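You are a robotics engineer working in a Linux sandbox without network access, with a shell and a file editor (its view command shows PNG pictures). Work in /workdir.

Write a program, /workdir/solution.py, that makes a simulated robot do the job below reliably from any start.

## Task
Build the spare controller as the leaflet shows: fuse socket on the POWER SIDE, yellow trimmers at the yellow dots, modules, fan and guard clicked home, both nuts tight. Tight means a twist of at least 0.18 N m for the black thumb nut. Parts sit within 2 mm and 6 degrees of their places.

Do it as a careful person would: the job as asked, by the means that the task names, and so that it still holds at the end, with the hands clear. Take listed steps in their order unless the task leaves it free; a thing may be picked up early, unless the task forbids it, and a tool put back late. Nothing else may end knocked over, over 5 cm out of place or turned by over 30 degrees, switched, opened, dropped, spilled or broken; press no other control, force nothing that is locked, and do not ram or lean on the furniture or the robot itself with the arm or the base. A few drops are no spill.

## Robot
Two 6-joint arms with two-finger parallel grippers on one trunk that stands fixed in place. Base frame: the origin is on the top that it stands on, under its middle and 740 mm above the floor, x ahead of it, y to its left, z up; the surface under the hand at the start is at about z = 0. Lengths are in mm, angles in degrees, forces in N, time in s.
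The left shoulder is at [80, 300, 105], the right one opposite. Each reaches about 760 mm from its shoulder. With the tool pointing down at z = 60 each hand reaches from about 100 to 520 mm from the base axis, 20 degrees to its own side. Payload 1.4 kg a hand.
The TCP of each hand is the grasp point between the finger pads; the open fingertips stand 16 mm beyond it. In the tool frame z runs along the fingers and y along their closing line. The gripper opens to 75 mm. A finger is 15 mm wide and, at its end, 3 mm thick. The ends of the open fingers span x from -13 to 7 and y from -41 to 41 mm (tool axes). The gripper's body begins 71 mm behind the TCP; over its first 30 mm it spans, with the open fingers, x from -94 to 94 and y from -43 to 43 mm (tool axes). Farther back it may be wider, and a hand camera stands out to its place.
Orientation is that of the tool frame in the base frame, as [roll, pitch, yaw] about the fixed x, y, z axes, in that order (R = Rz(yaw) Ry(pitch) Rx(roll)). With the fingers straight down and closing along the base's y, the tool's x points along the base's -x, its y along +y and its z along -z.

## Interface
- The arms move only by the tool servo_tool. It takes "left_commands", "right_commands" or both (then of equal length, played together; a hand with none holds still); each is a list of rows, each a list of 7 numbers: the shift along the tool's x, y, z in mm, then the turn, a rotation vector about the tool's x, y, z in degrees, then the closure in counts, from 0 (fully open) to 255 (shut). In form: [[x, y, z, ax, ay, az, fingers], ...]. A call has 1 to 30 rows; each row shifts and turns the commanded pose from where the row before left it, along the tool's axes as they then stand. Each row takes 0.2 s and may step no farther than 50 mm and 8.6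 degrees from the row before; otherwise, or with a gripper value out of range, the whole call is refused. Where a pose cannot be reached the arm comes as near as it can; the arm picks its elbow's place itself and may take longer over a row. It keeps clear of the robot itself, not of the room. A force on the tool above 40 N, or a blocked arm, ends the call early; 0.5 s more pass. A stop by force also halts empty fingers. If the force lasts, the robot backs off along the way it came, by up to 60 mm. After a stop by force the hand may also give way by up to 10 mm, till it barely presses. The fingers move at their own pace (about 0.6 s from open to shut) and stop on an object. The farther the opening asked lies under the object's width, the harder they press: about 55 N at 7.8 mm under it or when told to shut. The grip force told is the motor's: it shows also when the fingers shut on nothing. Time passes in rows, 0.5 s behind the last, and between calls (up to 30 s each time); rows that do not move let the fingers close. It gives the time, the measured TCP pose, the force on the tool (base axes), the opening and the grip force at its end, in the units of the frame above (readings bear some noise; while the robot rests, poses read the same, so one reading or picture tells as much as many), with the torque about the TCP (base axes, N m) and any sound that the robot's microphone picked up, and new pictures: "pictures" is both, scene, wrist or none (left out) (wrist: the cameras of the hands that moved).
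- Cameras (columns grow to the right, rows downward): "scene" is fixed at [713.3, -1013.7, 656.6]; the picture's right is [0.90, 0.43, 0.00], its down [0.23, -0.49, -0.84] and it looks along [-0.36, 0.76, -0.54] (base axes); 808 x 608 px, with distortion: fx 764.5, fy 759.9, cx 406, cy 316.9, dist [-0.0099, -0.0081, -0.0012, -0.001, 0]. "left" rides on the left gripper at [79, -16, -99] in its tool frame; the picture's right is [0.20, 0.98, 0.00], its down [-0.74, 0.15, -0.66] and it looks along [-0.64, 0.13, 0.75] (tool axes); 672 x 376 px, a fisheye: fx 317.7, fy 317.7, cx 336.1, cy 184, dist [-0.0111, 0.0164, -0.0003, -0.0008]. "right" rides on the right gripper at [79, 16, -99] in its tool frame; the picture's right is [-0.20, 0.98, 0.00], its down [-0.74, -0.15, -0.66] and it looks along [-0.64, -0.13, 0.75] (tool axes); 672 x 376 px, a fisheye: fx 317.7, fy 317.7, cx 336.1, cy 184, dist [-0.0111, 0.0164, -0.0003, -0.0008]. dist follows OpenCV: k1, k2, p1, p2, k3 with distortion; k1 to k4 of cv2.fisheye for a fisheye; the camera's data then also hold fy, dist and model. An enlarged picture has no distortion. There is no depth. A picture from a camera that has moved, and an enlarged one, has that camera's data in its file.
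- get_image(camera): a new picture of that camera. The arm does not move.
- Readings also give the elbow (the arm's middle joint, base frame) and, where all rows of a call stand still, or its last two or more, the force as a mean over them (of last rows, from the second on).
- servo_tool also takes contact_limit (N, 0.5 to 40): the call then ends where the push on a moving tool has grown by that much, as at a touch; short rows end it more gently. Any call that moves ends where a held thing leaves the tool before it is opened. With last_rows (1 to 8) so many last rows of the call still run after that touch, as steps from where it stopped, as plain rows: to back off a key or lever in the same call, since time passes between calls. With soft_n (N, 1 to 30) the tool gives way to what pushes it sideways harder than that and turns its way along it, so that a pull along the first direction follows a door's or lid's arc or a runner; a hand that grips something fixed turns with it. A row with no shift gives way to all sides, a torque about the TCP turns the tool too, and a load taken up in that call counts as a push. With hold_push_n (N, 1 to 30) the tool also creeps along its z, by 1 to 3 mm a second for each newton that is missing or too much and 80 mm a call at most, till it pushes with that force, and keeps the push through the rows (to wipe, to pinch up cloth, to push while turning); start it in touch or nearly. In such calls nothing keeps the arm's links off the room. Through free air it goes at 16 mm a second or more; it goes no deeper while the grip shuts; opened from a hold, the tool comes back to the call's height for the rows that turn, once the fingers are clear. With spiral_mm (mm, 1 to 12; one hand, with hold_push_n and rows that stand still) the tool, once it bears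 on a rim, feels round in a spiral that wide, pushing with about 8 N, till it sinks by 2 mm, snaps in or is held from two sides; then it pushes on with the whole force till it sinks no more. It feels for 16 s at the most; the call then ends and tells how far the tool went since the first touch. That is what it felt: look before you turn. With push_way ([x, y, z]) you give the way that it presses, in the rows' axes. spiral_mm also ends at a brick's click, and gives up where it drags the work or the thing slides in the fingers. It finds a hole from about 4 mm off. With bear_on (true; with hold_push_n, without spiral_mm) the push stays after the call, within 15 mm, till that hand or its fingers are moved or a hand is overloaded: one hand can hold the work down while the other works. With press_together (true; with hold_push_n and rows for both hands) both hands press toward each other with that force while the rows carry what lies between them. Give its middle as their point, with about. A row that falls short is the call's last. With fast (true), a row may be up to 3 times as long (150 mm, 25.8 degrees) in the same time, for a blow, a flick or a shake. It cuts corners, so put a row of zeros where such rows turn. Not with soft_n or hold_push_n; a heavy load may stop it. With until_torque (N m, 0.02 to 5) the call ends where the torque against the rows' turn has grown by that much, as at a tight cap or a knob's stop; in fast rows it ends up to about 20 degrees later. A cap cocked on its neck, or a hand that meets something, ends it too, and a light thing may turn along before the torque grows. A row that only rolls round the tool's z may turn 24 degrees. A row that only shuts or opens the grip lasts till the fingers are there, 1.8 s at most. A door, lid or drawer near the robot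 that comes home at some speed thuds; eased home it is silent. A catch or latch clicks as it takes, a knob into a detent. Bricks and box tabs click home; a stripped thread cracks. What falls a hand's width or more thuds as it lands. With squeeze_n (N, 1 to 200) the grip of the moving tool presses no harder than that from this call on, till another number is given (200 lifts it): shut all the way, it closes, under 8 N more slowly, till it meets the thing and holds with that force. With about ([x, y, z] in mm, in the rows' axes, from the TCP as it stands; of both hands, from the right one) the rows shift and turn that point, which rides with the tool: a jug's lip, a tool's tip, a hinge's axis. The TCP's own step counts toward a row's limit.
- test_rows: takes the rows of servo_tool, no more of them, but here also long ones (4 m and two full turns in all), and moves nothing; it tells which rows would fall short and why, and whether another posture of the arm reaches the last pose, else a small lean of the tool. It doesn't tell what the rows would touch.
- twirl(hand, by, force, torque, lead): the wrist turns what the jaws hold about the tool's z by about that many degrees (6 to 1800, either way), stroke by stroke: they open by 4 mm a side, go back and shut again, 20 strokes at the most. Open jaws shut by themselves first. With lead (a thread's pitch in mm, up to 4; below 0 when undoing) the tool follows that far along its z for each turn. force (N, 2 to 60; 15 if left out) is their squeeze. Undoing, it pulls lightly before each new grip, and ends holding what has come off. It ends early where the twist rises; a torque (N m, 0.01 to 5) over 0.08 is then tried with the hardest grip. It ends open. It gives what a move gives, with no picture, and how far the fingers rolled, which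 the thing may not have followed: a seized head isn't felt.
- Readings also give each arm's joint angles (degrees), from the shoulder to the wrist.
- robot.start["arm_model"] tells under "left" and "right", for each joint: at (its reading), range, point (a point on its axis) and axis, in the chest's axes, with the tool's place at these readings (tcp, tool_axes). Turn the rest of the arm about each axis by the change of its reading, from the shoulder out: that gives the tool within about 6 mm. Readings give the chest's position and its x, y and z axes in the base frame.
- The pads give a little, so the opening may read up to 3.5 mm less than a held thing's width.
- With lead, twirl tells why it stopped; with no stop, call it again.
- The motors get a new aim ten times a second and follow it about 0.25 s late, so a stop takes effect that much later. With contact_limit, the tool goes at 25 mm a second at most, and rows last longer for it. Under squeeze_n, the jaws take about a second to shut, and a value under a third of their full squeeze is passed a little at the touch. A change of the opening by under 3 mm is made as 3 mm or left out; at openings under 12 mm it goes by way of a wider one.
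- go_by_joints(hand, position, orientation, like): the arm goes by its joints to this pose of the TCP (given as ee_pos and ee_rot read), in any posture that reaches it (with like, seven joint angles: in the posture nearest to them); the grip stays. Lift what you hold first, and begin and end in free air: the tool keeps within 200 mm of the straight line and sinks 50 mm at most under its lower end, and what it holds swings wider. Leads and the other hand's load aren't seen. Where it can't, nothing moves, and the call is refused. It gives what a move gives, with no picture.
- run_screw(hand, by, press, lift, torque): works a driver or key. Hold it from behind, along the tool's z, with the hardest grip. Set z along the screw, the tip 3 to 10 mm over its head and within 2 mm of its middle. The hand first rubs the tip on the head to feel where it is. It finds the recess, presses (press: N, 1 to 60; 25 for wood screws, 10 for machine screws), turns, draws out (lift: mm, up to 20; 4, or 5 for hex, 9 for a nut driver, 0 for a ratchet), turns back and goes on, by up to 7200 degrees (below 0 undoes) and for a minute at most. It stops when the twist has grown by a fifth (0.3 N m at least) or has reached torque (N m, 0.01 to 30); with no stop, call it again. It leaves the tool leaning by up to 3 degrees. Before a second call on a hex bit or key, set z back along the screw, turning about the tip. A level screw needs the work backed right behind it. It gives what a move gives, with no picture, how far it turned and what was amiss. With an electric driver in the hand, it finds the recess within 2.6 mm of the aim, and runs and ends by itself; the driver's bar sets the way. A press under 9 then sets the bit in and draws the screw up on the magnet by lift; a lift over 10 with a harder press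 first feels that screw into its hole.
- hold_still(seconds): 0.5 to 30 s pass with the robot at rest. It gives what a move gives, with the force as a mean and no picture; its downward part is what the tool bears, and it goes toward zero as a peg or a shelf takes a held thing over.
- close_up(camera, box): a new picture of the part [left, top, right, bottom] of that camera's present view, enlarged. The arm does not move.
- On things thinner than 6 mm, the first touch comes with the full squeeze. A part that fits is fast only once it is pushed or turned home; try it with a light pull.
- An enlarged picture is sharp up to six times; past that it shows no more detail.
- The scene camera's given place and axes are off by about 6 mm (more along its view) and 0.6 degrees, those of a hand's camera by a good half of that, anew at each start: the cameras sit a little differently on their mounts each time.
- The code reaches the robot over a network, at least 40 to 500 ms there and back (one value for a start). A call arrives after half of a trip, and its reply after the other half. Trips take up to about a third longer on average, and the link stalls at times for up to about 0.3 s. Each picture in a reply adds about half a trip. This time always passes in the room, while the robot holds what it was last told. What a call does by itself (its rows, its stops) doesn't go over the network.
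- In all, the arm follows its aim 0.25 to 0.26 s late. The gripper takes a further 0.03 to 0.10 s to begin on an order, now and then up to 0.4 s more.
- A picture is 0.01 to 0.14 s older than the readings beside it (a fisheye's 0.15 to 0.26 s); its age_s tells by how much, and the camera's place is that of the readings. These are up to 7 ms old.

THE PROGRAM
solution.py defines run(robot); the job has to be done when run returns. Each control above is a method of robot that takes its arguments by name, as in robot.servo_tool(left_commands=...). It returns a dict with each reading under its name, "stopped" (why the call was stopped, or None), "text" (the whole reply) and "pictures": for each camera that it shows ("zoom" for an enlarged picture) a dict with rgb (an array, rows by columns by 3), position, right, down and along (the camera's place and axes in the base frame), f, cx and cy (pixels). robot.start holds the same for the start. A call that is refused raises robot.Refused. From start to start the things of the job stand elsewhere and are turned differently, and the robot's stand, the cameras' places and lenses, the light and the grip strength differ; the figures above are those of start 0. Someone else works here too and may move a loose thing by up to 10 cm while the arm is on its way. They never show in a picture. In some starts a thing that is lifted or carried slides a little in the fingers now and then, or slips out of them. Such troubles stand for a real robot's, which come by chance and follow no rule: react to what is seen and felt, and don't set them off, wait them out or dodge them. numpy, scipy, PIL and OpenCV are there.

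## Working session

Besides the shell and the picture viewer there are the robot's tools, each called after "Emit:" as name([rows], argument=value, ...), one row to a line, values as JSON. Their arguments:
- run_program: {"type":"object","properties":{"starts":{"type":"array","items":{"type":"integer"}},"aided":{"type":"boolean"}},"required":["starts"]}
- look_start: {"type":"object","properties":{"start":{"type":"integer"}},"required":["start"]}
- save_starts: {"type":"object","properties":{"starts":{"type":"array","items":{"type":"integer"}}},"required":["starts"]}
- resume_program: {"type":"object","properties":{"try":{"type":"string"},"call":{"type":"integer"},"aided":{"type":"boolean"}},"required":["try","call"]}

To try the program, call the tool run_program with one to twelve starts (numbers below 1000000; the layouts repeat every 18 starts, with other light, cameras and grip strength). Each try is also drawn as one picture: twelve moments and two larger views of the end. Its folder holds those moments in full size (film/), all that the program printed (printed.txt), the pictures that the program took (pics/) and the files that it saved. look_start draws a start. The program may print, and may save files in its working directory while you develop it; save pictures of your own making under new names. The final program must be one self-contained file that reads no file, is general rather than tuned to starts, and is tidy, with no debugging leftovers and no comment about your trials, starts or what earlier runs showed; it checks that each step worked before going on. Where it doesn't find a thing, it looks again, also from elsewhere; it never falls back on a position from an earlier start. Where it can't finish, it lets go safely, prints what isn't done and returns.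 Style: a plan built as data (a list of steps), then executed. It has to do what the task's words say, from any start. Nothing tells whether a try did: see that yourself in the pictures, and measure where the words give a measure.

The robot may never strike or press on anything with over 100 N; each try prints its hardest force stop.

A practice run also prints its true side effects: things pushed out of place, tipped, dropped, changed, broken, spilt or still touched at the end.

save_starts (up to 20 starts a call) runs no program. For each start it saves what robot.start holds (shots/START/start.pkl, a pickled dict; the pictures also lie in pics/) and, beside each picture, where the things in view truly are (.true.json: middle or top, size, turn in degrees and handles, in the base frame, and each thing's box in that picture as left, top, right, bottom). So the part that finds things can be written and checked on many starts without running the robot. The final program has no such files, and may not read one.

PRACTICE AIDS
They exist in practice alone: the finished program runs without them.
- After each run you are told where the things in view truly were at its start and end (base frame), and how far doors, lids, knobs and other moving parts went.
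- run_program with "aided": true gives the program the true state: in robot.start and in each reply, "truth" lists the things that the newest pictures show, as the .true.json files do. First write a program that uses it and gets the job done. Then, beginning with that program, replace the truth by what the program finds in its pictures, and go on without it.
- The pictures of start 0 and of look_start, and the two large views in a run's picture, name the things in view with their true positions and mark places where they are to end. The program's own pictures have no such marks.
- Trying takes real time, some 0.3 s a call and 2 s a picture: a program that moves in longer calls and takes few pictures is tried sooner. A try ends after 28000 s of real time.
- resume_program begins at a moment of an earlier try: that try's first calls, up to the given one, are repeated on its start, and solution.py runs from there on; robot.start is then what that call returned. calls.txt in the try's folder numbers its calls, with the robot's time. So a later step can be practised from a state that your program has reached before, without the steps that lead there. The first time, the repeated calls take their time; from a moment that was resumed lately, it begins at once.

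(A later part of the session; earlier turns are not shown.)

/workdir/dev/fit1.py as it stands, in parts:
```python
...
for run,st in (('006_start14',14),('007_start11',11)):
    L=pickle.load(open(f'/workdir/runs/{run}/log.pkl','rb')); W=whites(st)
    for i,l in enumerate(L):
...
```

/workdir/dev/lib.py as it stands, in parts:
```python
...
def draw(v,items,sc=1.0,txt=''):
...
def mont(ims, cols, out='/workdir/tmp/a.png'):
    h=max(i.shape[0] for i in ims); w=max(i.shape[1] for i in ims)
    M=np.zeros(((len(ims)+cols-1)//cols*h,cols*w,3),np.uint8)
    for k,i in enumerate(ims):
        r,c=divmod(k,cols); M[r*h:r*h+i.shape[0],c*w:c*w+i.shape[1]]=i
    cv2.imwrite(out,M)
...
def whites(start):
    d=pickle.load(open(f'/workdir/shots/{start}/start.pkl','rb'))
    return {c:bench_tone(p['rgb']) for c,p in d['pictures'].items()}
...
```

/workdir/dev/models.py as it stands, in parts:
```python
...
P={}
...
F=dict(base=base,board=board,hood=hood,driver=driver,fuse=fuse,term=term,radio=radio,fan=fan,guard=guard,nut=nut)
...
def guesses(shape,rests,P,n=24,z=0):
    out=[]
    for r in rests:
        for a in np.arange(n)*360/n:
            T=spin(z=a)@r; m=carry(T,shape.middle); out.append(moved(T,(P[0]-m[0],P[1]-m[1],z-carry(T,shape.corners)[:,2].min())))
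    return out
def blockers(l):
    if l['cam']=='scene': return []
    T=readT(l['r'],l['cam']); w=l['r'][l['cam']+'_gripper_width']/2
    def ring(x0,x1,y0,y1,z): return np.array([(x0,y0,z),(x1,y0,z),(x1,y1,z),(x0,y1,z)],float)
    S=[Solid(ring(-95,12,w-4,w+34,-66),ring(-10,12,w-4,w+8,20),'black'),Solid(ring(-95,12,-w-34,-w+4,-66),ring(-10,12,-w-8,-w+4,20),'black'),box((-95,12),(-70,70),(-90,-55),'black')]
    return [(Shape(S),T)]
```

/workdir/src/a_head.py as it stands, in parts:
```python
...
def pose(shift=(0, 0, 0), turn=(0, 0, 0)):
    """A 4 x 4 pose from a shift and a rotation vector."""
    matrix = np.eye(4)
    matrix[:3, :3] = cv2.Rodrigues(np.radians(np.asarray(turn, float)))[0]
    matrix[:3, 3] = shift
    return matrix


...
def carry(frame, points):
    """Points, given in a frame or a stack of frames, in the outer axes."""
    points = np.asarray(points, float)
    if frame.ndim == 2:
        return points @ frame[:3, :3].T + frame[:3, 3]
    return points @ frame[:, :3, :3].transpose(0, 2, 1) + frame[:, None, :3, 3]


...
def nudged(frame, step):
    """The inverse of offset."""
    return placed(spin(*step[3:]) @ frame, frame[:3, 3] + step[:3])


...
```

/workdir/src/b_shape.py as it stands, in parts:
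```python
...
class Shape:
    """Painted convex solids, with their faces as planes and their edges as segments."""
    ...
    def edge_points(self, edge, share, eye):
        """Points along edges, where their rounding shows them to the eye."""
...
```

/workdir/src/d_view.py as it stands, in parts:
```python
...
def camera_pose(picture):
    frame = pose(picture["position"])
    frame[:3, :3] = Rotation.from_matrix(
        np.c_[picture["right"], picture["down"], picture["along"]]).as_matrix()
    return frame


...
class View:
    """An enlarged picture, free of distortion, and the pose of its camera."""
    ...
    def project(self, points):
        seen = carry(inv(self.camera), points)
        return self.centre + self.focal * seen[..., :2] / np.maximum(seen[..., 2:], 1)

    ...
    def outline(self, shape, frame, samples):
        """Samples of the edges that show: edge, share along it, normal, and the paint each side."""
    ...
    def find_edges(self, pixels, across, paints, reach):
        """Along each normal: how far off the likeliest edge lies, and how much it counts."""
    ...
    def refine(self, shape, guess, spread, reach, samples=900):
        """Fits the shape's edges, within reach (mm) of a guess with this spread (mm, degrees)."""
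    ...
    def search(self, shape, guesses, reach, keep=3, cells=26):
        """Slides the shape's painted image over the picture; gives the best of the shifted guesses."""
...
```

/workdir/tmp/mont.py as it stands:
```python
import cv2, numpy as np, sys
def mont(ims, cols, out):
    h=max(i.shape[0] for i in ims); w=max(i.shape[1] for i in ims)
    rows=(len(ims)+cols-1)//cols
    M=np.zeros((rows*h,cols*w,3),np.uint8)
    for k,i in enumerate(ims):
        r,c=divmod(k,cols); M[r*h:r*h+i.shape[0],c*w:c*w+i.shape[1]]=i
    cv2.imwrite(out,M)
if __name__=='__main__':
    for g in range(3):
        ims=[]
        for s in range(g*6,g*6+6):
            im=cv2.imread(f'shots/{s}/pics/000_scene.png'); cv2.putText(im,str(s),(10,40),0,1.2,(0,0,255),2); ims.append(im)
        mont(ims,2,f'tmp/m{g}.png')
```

View /workdir/tmp/a.png

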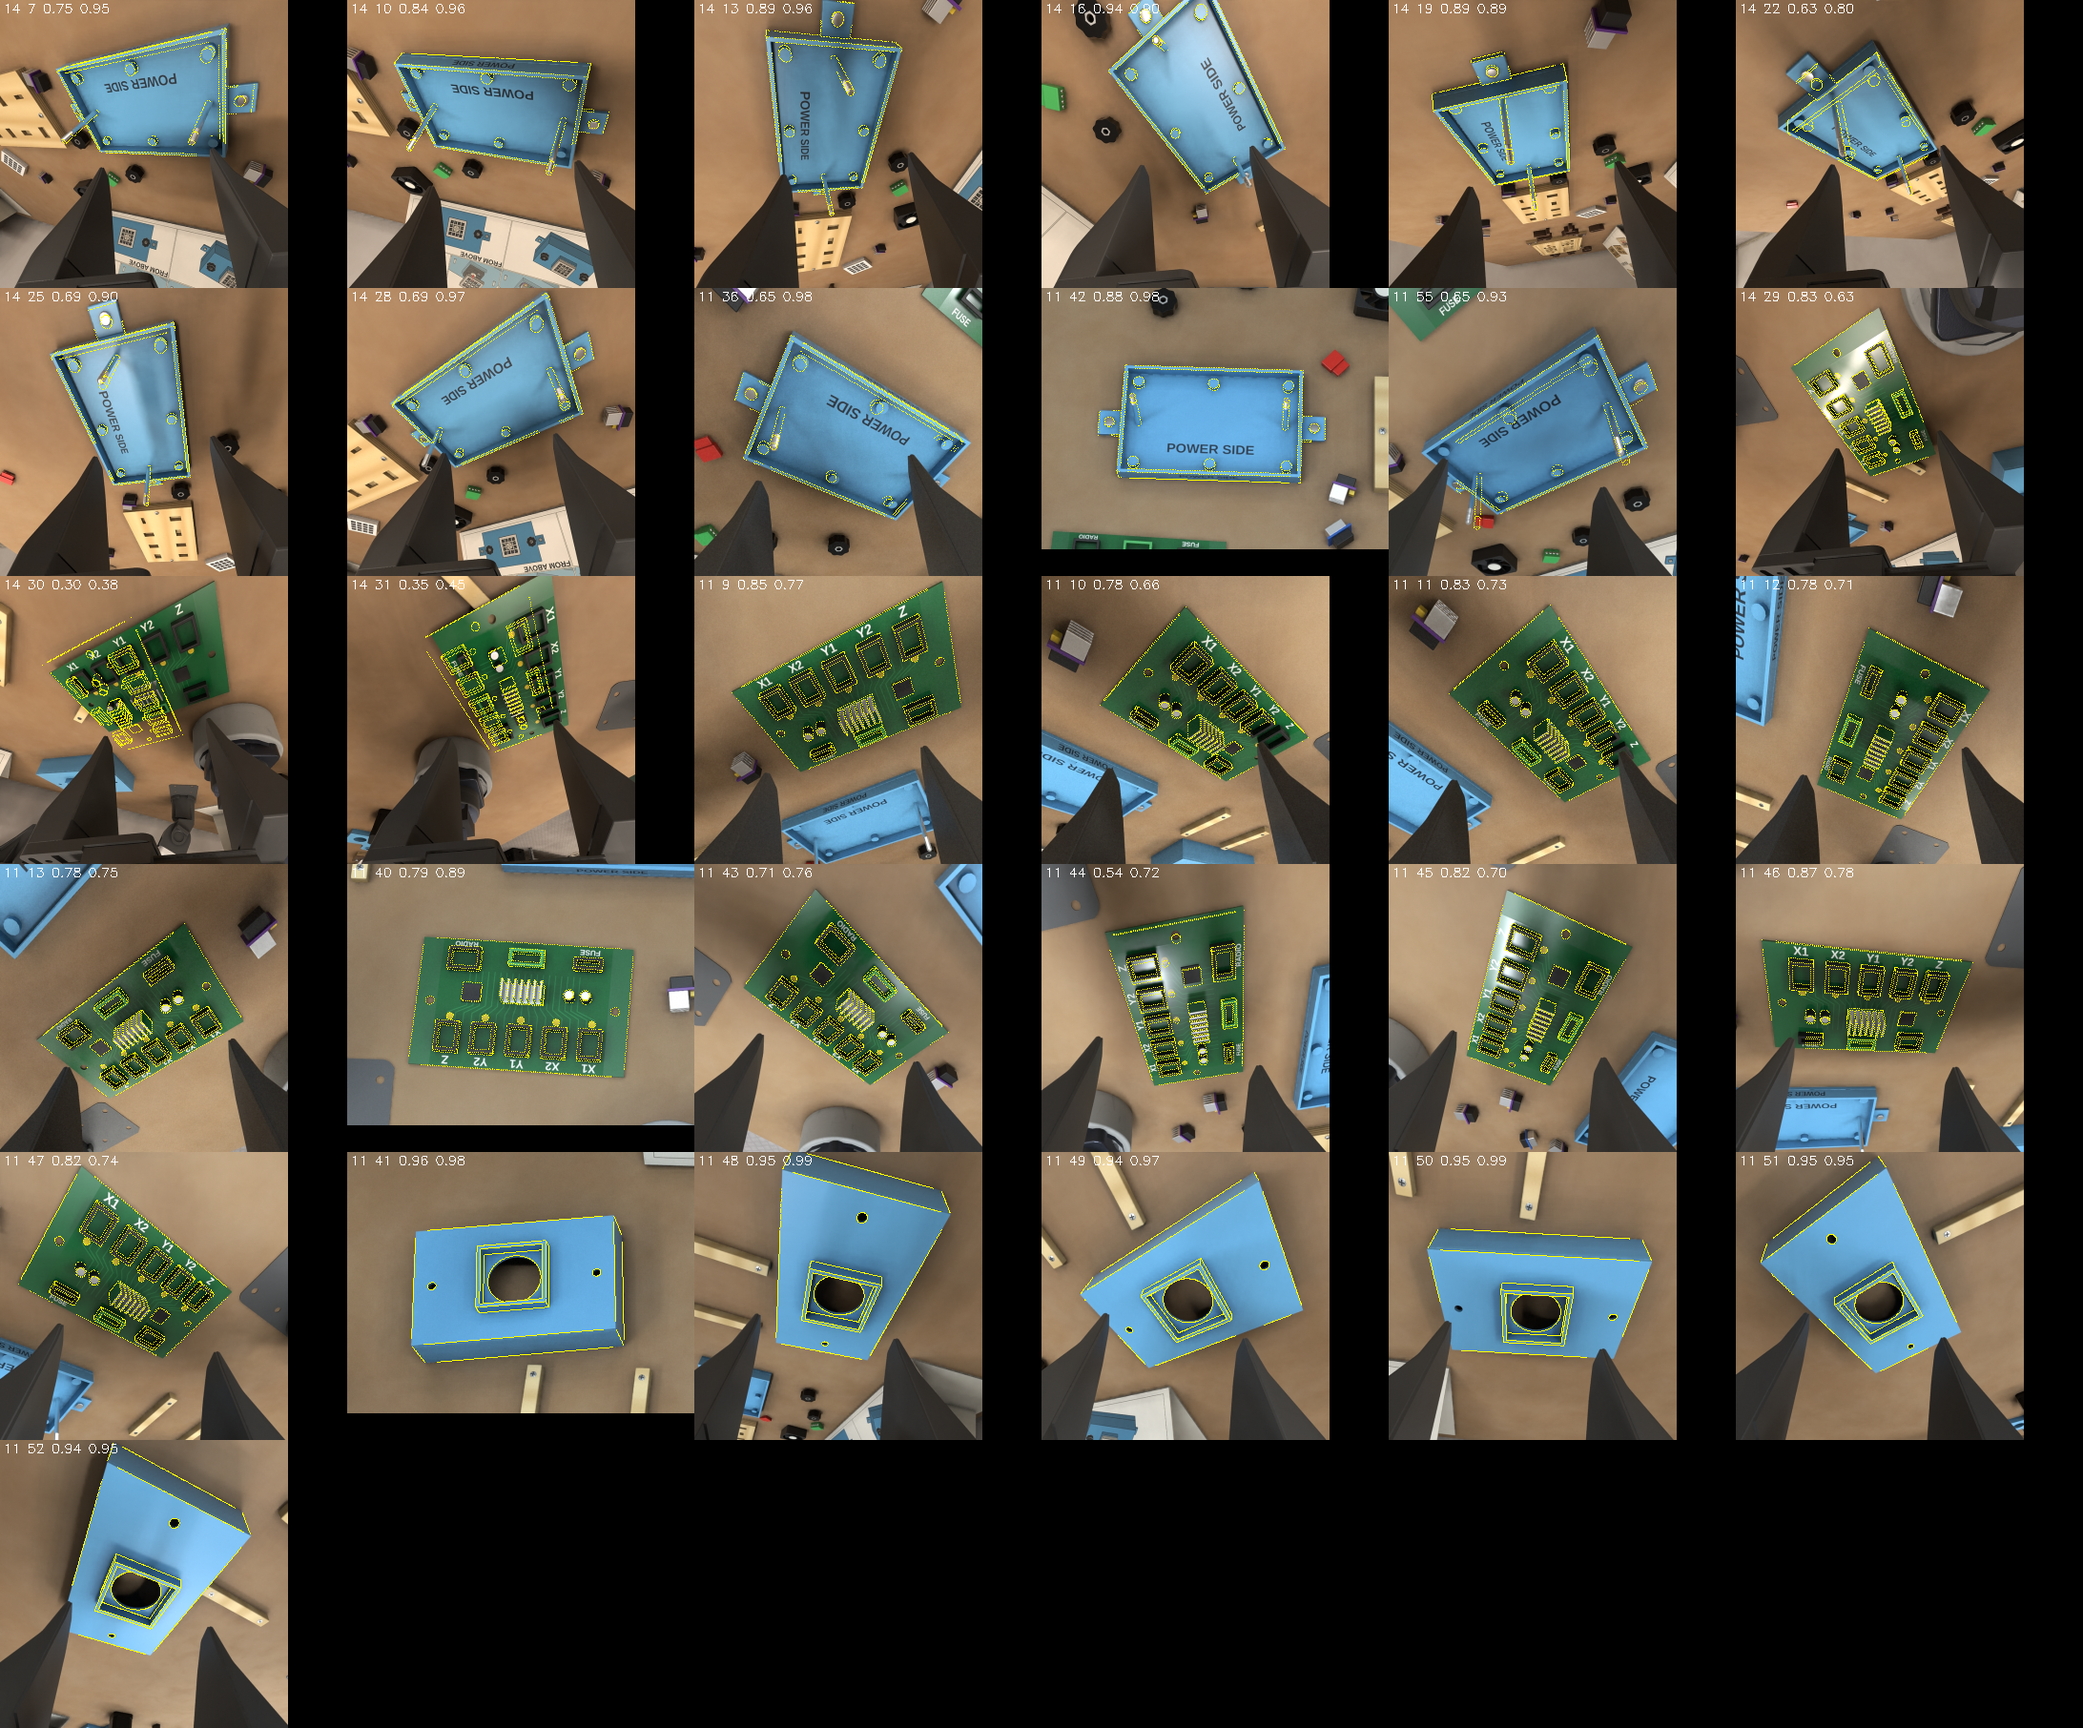

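View /workdir/tmp/b.png

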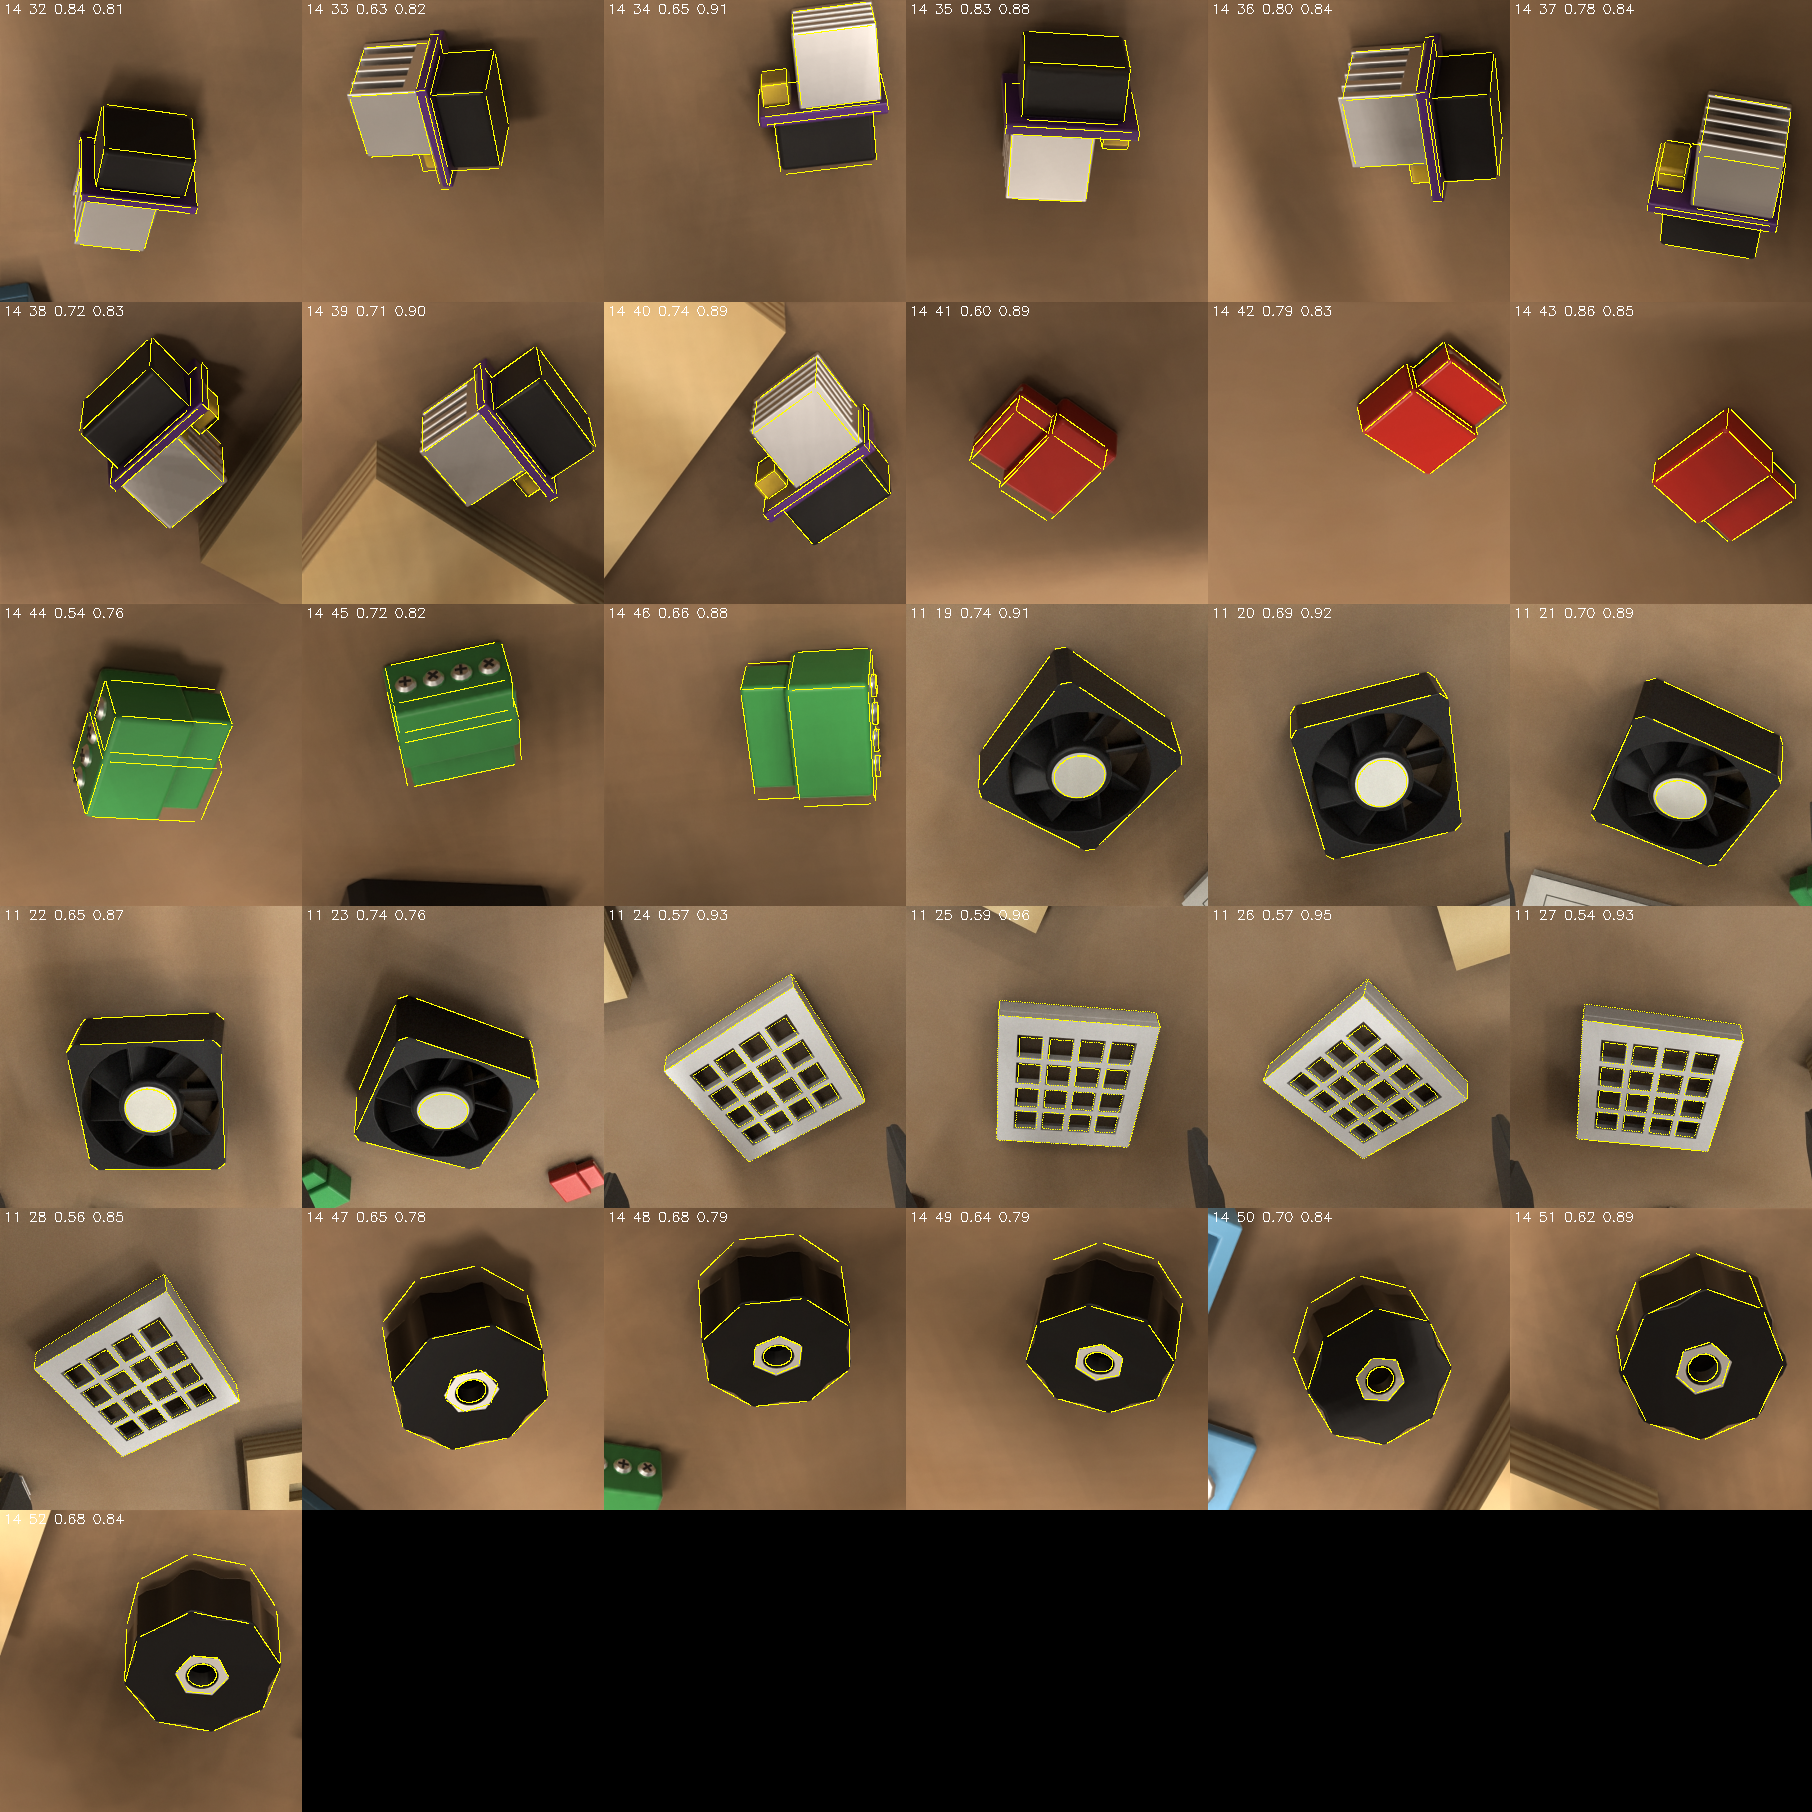

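View /workdir/start0/pics/000_scene.png

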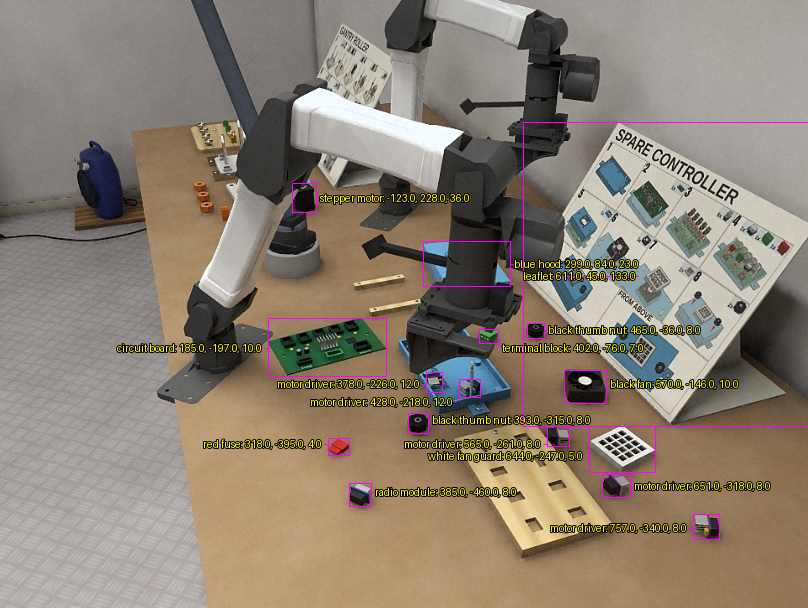

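```bash
cd /workdir && cat > dev/ba.py <<'EOF'
"""joint fit of model dimensions over views"""
from models import *
def corr(v,S,T,reach,n=1500):
    edge,share,across,paints,shown=v.outline(S,T,n)
    eye=carry(inv(T),v.eye)
    px=v.project(carry(T,S.edge_points(edge,share,eye)))
    gap,w=v.find_edges(px,across,paints,reach)
    return edge,share,across,px+gap[:,None]*across,w
def resid(v,S,T,c):
    edge,share,across,found,w=c
    return ((v.project(carry(T,S.edge_points(edge,share,carry(inv(T),v.eye))))-found)*across).sum(1)
def bundle(f,p,free,views,Ts,reaches=(12,8,6,4,3,3),prior=1.0,verbose=True):
    p=dict(p); Ts=list(Ts); p0=dict(p)
    for reach in reaches:
        S=f(p); C=[corr(v,S,T,reach) for v,T in zip(views,Ts)]
        for it in range(3):
            S=f(p); Ss=[f({**p,k:p[k]+.02}) for k in free]; n=len(free); N=n+6*len(views)
            H=np.zeros((N,N)); g=np.zeros(N); piv=pose(S.middle); tot=[]
            for i,(v,T,c) in enumerate(zip(views,Ts,C)):
                r=resid(v,S,T,c)
                J=np.array([(resid(v,s,T,c)-r)/.02 for s in Ss]+[(resid(v,S,nudged(T@piv,e*.02)@inv(piv),c)-r)/.02 for e in np.eye(6)]).T
                tol=.3*reach; w=c[4]/(1+(r/tol)**2)**2*100/len(r)/tol**2
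                idx=np.r_[np.arange(n),n+6*i+np.arange(6)]
                H[np.ix_(idx,idx)]+=J.T*w@J; g[idx]-=J.T@(w*r); tot.append(np.average(abs(r)<1.2,weights=c[4]))
            H+=np.diag(np.r_[np.full(n,1/prior**2),np.full(N-n,1e-2)]); g[:n]+=np.array([p0[k]-p[k] for k in free])/prior**2
            d=np.linalg.solve(H,g)
            for k,x in zip(free,d): p[k]=float(p[k]+x)
            Ts=[nudged(T@piv,d[n+6*i:n+6*i+6])@inv(piv) for i,T in enumerate(Ts)]
    sd=np.sqrt(np.diag(inv(H)))[:n]
    if verbose: print(' '.join(f'{k}={p[k]:.2f}±{s:.2f}' for k,s in zip(free,sd))); print(np.array(tot))
    return p,Ts
_L={}
def load(run,st,i):
    if run not in _L: _L[run]=(pickle.load(open(f'/workdir/runs/{run}/log.pkl','rb')),whites(st))
    L,W=_L[run]; l=L[i]
    return View(l['pic'],camera_pose(l['pic']),W[l['cam']],blockers(l)),l
def multi(v,S,T,n=12,seed=0,jit=(3,3,3,4,4,4),reach=None):
    rng=np.random.default_rng(seed); piv=pose(S.middle); best=None
    for k in range(n):
        g=nudged(T@piv,rng.normal(size=6)*jit*(k>0))@inv(piv)
        f=v.refine(S,g,(10,10,8,4,4,10),reach or S.radius*(.12 if k%2 else .05))
        if best is None or f.score>best.score: best=f
    return best
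EOF
cat > tmp/b1.py <<'EOF'
import sys; sys.path.insert(0,'/workdir/dev')
from ba import *
R=pickle.load(open('/workdir/tmp/fit1.pkl','rb'))
FREE=dict(base=['floor','wall','rim','lug','lugw','lugh','px','py','pr','ph','bx','br','bh','sx','sr','sh'],
 board=[k for k in P['board'] if k not in('t',)], hood=['h','c','cx','cy','w','top','r','hx','hr'],
 driver=list(P['driver']),fan=list(P['fan']),guard=['h','g','s'])
out={}
for k in sys.argv[1:]:
    rs=[r for r in R if r[3]==k and r[5]>(.45 if k!='guard' else .3)]
    vs=[load(r[0],r[1],r[2])[0] for r in rs]; S=F[k](P[k])
    Ts=[multi(v,S,r[4],6,jit=(2,2,2,2,2,2)).pose for v,r in zip(vs,rs)]
    print(k,len(rs))
    p,Ts=bundle(F[k],P[k],FREE[k],vs,Ts,reaches=(6,4,3,3) if k in('base','board','hood','guard') else (12,8,6,4,3,3))
    S=F[k](p); fs=[multi(v,S,T,6,jit=(2,2,2,2,2,2)) for v,T in zip(vs,Ts)]
    p,Ts=bundle(F[k],p,FREE[k],vs,[f.pose for f in fs],reaches=(4,3,3))
    pickle.dump((p,rs,Ts),open(f'/workdir/tmp/ba_{k}.pkl','wb'))
EOF
time python tmp/b1.py base board hood driver fan guard
```

```text
base 31
floor=0.00±0.07 wall=3.05±0.04 rim=15.48±0.08 lug=104.87±0.09 lugw=11.84±0.07 lugh=3.26±0.15 px=70.01±0.10 py=40.01±0.09 pr=5.05±0.06 ph=9.58±0.15 bx=95.21±0.10 br=4.58±0.08 bh=6.19±0.23 sx=67.93±0.07 sr=2.41±0.04 sh=65.94±0.27
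[0.83 0.93 0.87 0.92 0.95 0.93 0.84 0.97 0.85 0.94 0.91 0.94 0.96 0.81 0.78 0.96 0.72 0.84 0.95 0.96 0.85 0.72 0.95 0.82 0.84 0.91 0.92 0.92 0.95 0.94 0.83]
floor=-0.06±0.08 wall=3.04±0.03 rim=15.40±0.07 lug=104.88±0.08 lugw=11.86±0.07 lugh=3.17±0.14 px=70.01±0.07 py=40.02±0.06 pr=5.01±0.04 ph=9.60±0.13 bx=95.20±0.10 br=4.60±0.08 bh=6.21±0.22 sx=67.95±0.07 sr=2.41±0.05 sh=65.86±0.27
[0.76 0.91 0.84 0.89 0.94 0.91 0.78 0.95 0.72 0.92 0.9  0.9  0.94 0.76 0.79 0.93 0.69 0.8  0.93 0.94 0.78 0.69 0.92 0.75 0.76 0.88 0.88 0.83 0.91 0.91 0.73]
board 11
sh=8.22±0.10 w=2.23±0.05 dx=8.64±0.04 dy=11.12±0.04 pitch=26.02±0.03 y=26.90±0.06 doty=10.85±0.10 dotr=2.68±0.07 rx=11.65±0.10 rX=45.98±0.11 ry=8.61±0.08 rY=-32.06±0.10 tx=12.68±0.11 tX=0.04±0.12 ty=6.65±0.08 tY=-35.09±0.09 fx=10.62±0.12 fX=-46.02±0.13 fy=4.57±0.09 fY=-33.03±0.11 hx=68.01±0.14 hr=3.18±0.10 cx=7.01±0.10 cX=38.01±0.14 cY=-7.14±0.15 ch=2.80±0.31 k1=-34.06±0.13 k2=-46.02±0.13 kY=-8.07±0.10 kr=3.54±0.09 kh=9.59±0.18 kr2=3.48±0.08 sx=15.07±0.10 sy=6.80±0.11 sY=-8.13±0.12 sb=3.56±0.56 ft=0.77±0.07 top=19.33±0.18
[0.91 0.91 0.84 0.93 0.92 0.9  0.89 0.89 0.91 0.93 0.92]
sh=8.21±0.10 w=2.23±0.05 dx=8.65±0.04 dy=11.12±0.04 pitch=26.02±0.03 y=26.90±0.06 doty=10.85±0.10 dotr=2.68±0.07 rx=11.64±0.10 rX=46.00±0.11 ry=8.61±0.08 rY=-32.05±0.10 tx=12.67±0.11 tX=0.05±0.12 ty=6.66±0.08 tY=-35.09±0.09 fx=10.62±0.12 fX=-46.02±0.13 fy=4.57±0.09 fY=-33.02±0.11 hx=68.01±0.14 hr=3.17±0.10 cx=7.02±0.10 cX=38.01±0.14 cY=-7.11±0.15 ch=2.77±0.31 k1=-34.04±0.13 k2=-46.01±0.12 kY=-8.08±0.10 kr=3.54±0.09 kh=9.52±0.18 kr2=3.48±0.08 sx=15.08±0.10 sy=6.84±0.11 sY=-8.05±0.11 sb=3.37±0.47 ft=0.78±0.06 top=19.28±0.18
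[0.93 0.92 0.83 0.93 0.92 0.91 0.87 0.89 0.92 0.94 0.93]
hood 6
h=34.65±0.21 c=28.28±0.08 cx=-0.05±0.09 cy=-0.00±0.09 w=2.92±0.11 top=44.32±0.24 r=21.91±0.06 hx=68.03±0.13 hr=3.31±0.09
[0.96 0.96 0.95 0.95 0.96 0.96]
h=34.59±0.21 c=28.27±0.08 cx=-0.06±0.09 cy=0.00±0.09 w=2.91±0.10 top=44.25±0.24 r=21.91±0.06 hx=68.03±0.13 hr=3.30±0.09
[0.97 0.96 0.95 0.96 0.96 0.96]
driver 9
px=5.98±0.05 py=8.52±0.02 ph=9.05±0.04 pr=0.97±0.09 b=11.09±0.03 hx=6.63±0.03 h0=-4.17±0.03 h1=9.99±0.03 top=24.12±0.05 tx=3.17±0.06 t0=-10.69±0.04 t1=-5.77±0.06 th=15.16±0.05
[0.72 0.78 0.89 0.79 0.84 0.78 0.79 0.83 0.79]
px=6.02±0.05 py=8.51±0.02 ph=9.03±0.03 pr=0.98±0.09 b=11.07±0.03 hx=6.66±0.03 h0=-4.19±0.03 h1=10.05±0.03 top=24.11±0.05 tx=3.13±0.06 t0=-10.73±0.04 t1=-5.79±0.06 th=15.19±0.05
[0.76 0.88 0.9  0.77 0.86 0.79 0.84 0.77 0.8 ]
fan 5
c=3.08±0.05 h=19.13±0.08 r=9.18±0.02
[0.94 0.95 0.93 0.93 0.95]
c=3.09±0.05 h=19.12±0.08 r=9.18±0.02
[0.94 0.95 0.93 0.93 0.94]
guard 5
h=9.53±0.08 g=4.37±0.01 s=11.22±0.01
[0.99 0.99 0.99 0.99 0.99]
h=9.53±0.08 g=4.37±0.01 s=11.22±0.01
[0.99 0.99 0.99 0.99 0.99]
real	1m6.114s
user	1m10.801s
sys	0m1.088s
```

```bash
cd /workdir && python - <<'EOF'
import json
d=json.load(open('shots/11/pics/000_scene.true.json'))
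print({k:v for k,v in d.items() if k!='things'})
for t in d['things']: print(t)
EOF
cat tmp/lv.py; python tmp/lv.py 006_start14 4 0.7 41 42 43 44 45 46 47 50
```

```text
{'time_s': 0.0}
{'name': 'circuit board', 'centre': [138.0, 111.0, 10.0], 'size': [156.0, 96.0, 20.0], 'yaw': 88.0, 'tilt': 0, 'foot_top_z': [0.0, 20.0], 'box': [269, 363, 387, 436]}
{'name': 'blue hood', 'centre': [385.0, 349.0, 23.0], 'size': [166.0, 106.0, 45.0], 'yaw': -83.0, 'tilt': 0, 'foot_top_z': [0.0, 45.0], 'box': [155, 192, 239, 270]}
{'name': 'motor driver', 'centre': [463.0, -218.0, 8.0], 'size': [16.0, 22.0, 24.0], 'yaw': -82.0, 'tilt': 94, 'foot_top_z': [-1.0, 17.0], 'box': [547, 192, 565, 210]}
{'name': 'motor driver', 'centre': [234.0, -72.0, 8.0], 'size': [16.0, 22.0, 24.0], 'yaw': 163.0, 'tilt': 94, 'foot_top_z': [-1.0, 17.0], 'box': [451, 327, 468, 346]}
{'name': 'motor driver', 'centre': [149.0, -6.0, 8.0], 'size': [16.0, 22.0, 24.0], 'yaw': -174.0, 'tilt': 94, 'foot_top_z': [-1.0, 17.0], 'box': [403, 382, 419, 402]}
{'name': 'motor driver', 'centre': [460.0, -285.0, 8.0], 'size': [16.0, 22.0, 24.0], 'yaw': 175.0, 'tilt': 94, 'foot_top_z': [-1.0, 17.0], 'box': [591, 195, 607, 213]}
{'name': 'motor driver', 'centre': [103.0, -56.0, 8.0], 'size': [16.0, 22.0, 24.0], 'yaw': -154.0, 'tilt': 94, 'foot_top_z': [-1.0, 17.0], 'box': [438, 414, 455, 436]}
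{'name': 'red fuse', 'centre': [361.0, -64.0, 4.0], 'size': [19.0, 7.0, 21.0], 'yaw': 137.0, 'tilt': 90, 'foot_top_z': [0.0, 7.0], 'box': [446, 250, 463, 267]}
{'name': 'terminal block', 'centre': [475.0, -39.0, 7.0], 'size': [22.0, 13.0, 22.0], 'yaw': -132.0, 'tilt': 90, 'foot_top_z': [0.0, 13.0], 'box': [430, 182, 449, 201]}
{'name': 'radio module', 'centre': [155.0, -110.0, 8.0], 'size': [25.0, 16.0, 20.0], 'yaw': 161.0, 'tilt': 90, 'foot_top_z': [0.0, 16.0], 'box': [477, 381, 495, 400]}
{'name': 'black fan', 'centre': [436.0, -109.0, 10.0], 'size': [50.0, 50.0, 20.0], 'yaw': 170.0, 'tilt': 0, 'foot_top_z': [0.0, 20.0], 'box': [466, 194, 504, 234]}
{'name': 'white fan guard', 'centre': [382.0, -337.0, 5.0], 'size': [56.0, 56.0, 10.0], 'yaw': 111.0, 'tilt': 0, 'foot_top_z': [0.0, 10.0], 'box': [611, 229, 650, 274]}
{'name': 'black thumb nut', 'centre': [418.0, 102.0, 8.0], 'size': [27.0, 27.0, 15.0], 'yaw': -90.0, 'tilt': 0, 'foot_top_z': [0.0, 15.0], 'box': [338, 210, 356, 230]}
{'name': 'black thumb nut', 'centre': [451.0, 23.0, 8.0], 'size': [27.0, 27.0, 15.0], 'yaw': 155.0, 'tilt': 0, 'foot_top_z': [0.0, 15.0], 'box': [391, 194, 408, 212]}
{'name': 't-shaped letter', 'centre': [345.0, -455.0, 9.0], 'size': [32.0, 46.0, 18.0], 'yaw': 175.0, 'tilt': 0, 'foot_top_z': [0.0, 18.0]}
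{'name': 'l-shaped letter', 'centre': [260.0, -455.0, 9.0], 'size': [32.0, 46.0, 18.0], 'yaw': 80.0, 'tilt': 0, 'foot_top_z': [0.0, 18.0], 'box': [716, 310, 738, 346]}
import sys; sys.path.insert(0,'/workdir/dev'); sys.path.insert(0,'/workdir/tmp')
from xlib import *
from mont import mont
L=pickle.load(open(sys.argv[1]+'/log.pkl','rb')); cols=int(sys.argv[2]); sc=float(sys.argv[3])
ims=[]
for i in (map(int,sys.argv[4:]) if len(sys.argv)>4 else range(len(L))):
    im=cv2.resize(L[i]['pic']['rgb'][...,::-1],None,fx=sc,fy=sc,interpolation=cv2.INTER_AREA); cv2.putText(im,str(i),(4,16),0,.6,(0,0,255),1); ims.append(im)
mont(ims,cols,'/workdir/tmp/a.png')Traceback (most recent call last):
  File "/workdir/tmp/lv.py", line 4, in <module>
    L=pickle.load(open(sys.argv[1]+'/log.pkl','rb')); cols=int(sys.argv[2]); sc=float(sys.argv[3])
                  ~~~~^^^^^^^^^^^^^^^^^^^^^^^^^^^^^
FileNotFoundError: [Errno 2] No such file or directory: '006_start14/log.pkl'
```

```bash
cd /workdir && python tmp/lv.py runs/006_start14 4 0.7 41 42 43 44 45 46 47 50
```

```text
(no output)
```

View /workdir/tmp/a.png

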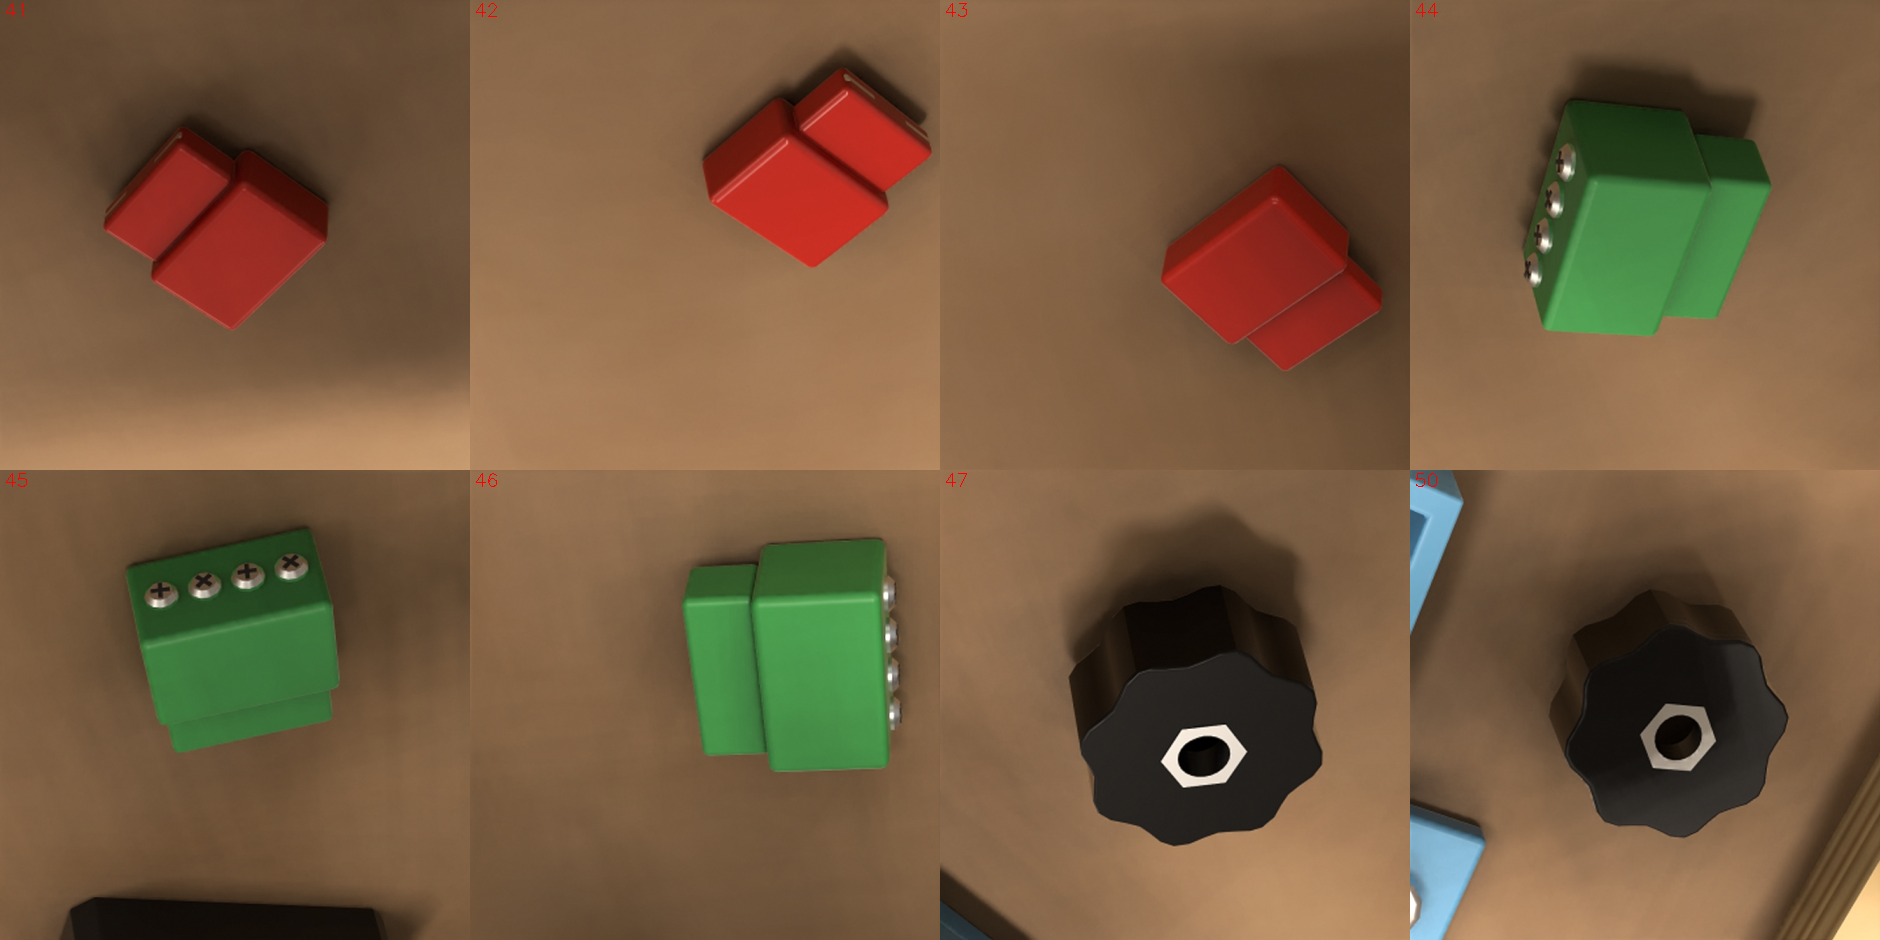

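```bash
cd /workdir && cat > tmp/b2.py <<'EOF'
import sys; sys.path.insert(0,'/workdir/dev')
from ba import *
R=pickle.load(open('/workdir/tmp/fit1.pkl','rb'))
P['fuse']=dict(px=8,py=2,ph=8,y=3.5,top=21,r=.8)
P['term']=dict(px=10,py=4,ph=8,y=6.5,top=21,r=.8,s=5,sr=1.8,sh=22)
def nut(p):
    a=np.radians(np.arange(8)*45)
    S=[rod(0,0,p['r0'],(p['h0'],15),'black',16)]+[rod((13.5-p['lr'])*np.cos(t),(13.5-p['lr'])*np.sin(t),p['lr'],(p['h0'],15),'black',8) for t in a]
    return Shape(S+[dot(0,0,p['hex'],15,'metal',16),dot(0,0,p['hole'],15.02,'black')])
F['nut']=nut;P['nut']=dict(r0=12.2,h0=3,lr=4,hex=4.3,hole=2.7)
FREE=dict(fuse=['px','py','ph','y','top','r'],term=['px','py','ph','y','top','r','s','sr','sh'],nut=list(P['nut']))
ims=[]
for k in FREE:
    rs=[r for r in R if r[3]==k]
    vs=[load(r[0],r[1],r[2])[0] for r in rs]; S=F[k](P[k]); Ts=[]
    for v,r in zip(vs,rs):
        G=v.search(S,guesses(S,RESTS[k],carry(r[4],S.middle),n=36),8,keep=8,cells=36)
        Ts.append(max((multi(v,S,g,3,jit=(.5,.5,.5,2,2,2)) for s,g in G),key=lambda f:f.score).pose)
    p,Ts=bundle(F[k],P[k],FREE[k],vs,Ts,reaches=(12,8,6,4,3,3))
    S=F[k](p); fs=[multi(v,S,T,6,jit=(1,1,1,2,2,2)) for v,T in zip(vs,Ts)]
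    p,Ts=bundle(F[k],p,FREE[k],vs,[f.pose for f in fs],reaches=(4,3,3)); S=F[k](p)
    pickle.dump((p,rs,Ts),open(f'/workdir/tmp/ba_{k}.pkl','wb'))
    for v,T in zip(vs,Ts):
        im=draw(v,[(S,T,(0,255,255))]); c=np.int32(v.project(carry(T,S.middle))); c=np.clip(c,200,472)
        ims.append(im[c[1]-200:c[1]+200,c[0]-200:c[0]+200])
mont(ims,4)
EOF
time python tmp/b2.py
```

```text
px=8.08±0.04 py=2.14±0.05 ph=7.67±0.05 y=3.56±0.05 top=20.67±0.10 r=0.78±0.11
[0.84 0.85 0.93]
px=8.08±0.04 py=2.13±0.05 ph=7.66±0.05 y=3.54±0.05 top=20.65±0.10 r=0.75±0.10
[0.84 0.86 0.91]
px=10.17±0.05 py=4.25±0.08 ph=7.88±0.05 y=6.68±0.08 top=22.24±0.08 r=1.56±0.21 s=5.06±0.04 sr=1.74±0.04 sh=22.97±0.08
[0.71 0.82 0.87]
px=10.13±0.05 py=4.26±0.07 ph=7.90±0.05 y=6.71±0.07 top=22.33±0.06 r=1.65±0.14 s=5.08±0.04 sr=1.76±0.04 sh=23.02±0.07
[0.67 0.83 0.9 ]
r0=12.08±0.03 h0=3.94±0.04 lr=3.84±0.05 hex=4.27±0.02 hole=2.84±0.01
[0.67 0.71 0.69 0.68 0.67 0.69]
r0=12.06±0.03 h0=3.94±0.04 lr=3.82±0.05 hex=4.25±0.02 hole=2.84±0.01
[0.67 0.69 0.68 0.68 0.67 0.69]
real	0m17.165s
user	0m17.094s
sys	0m0.264s
```

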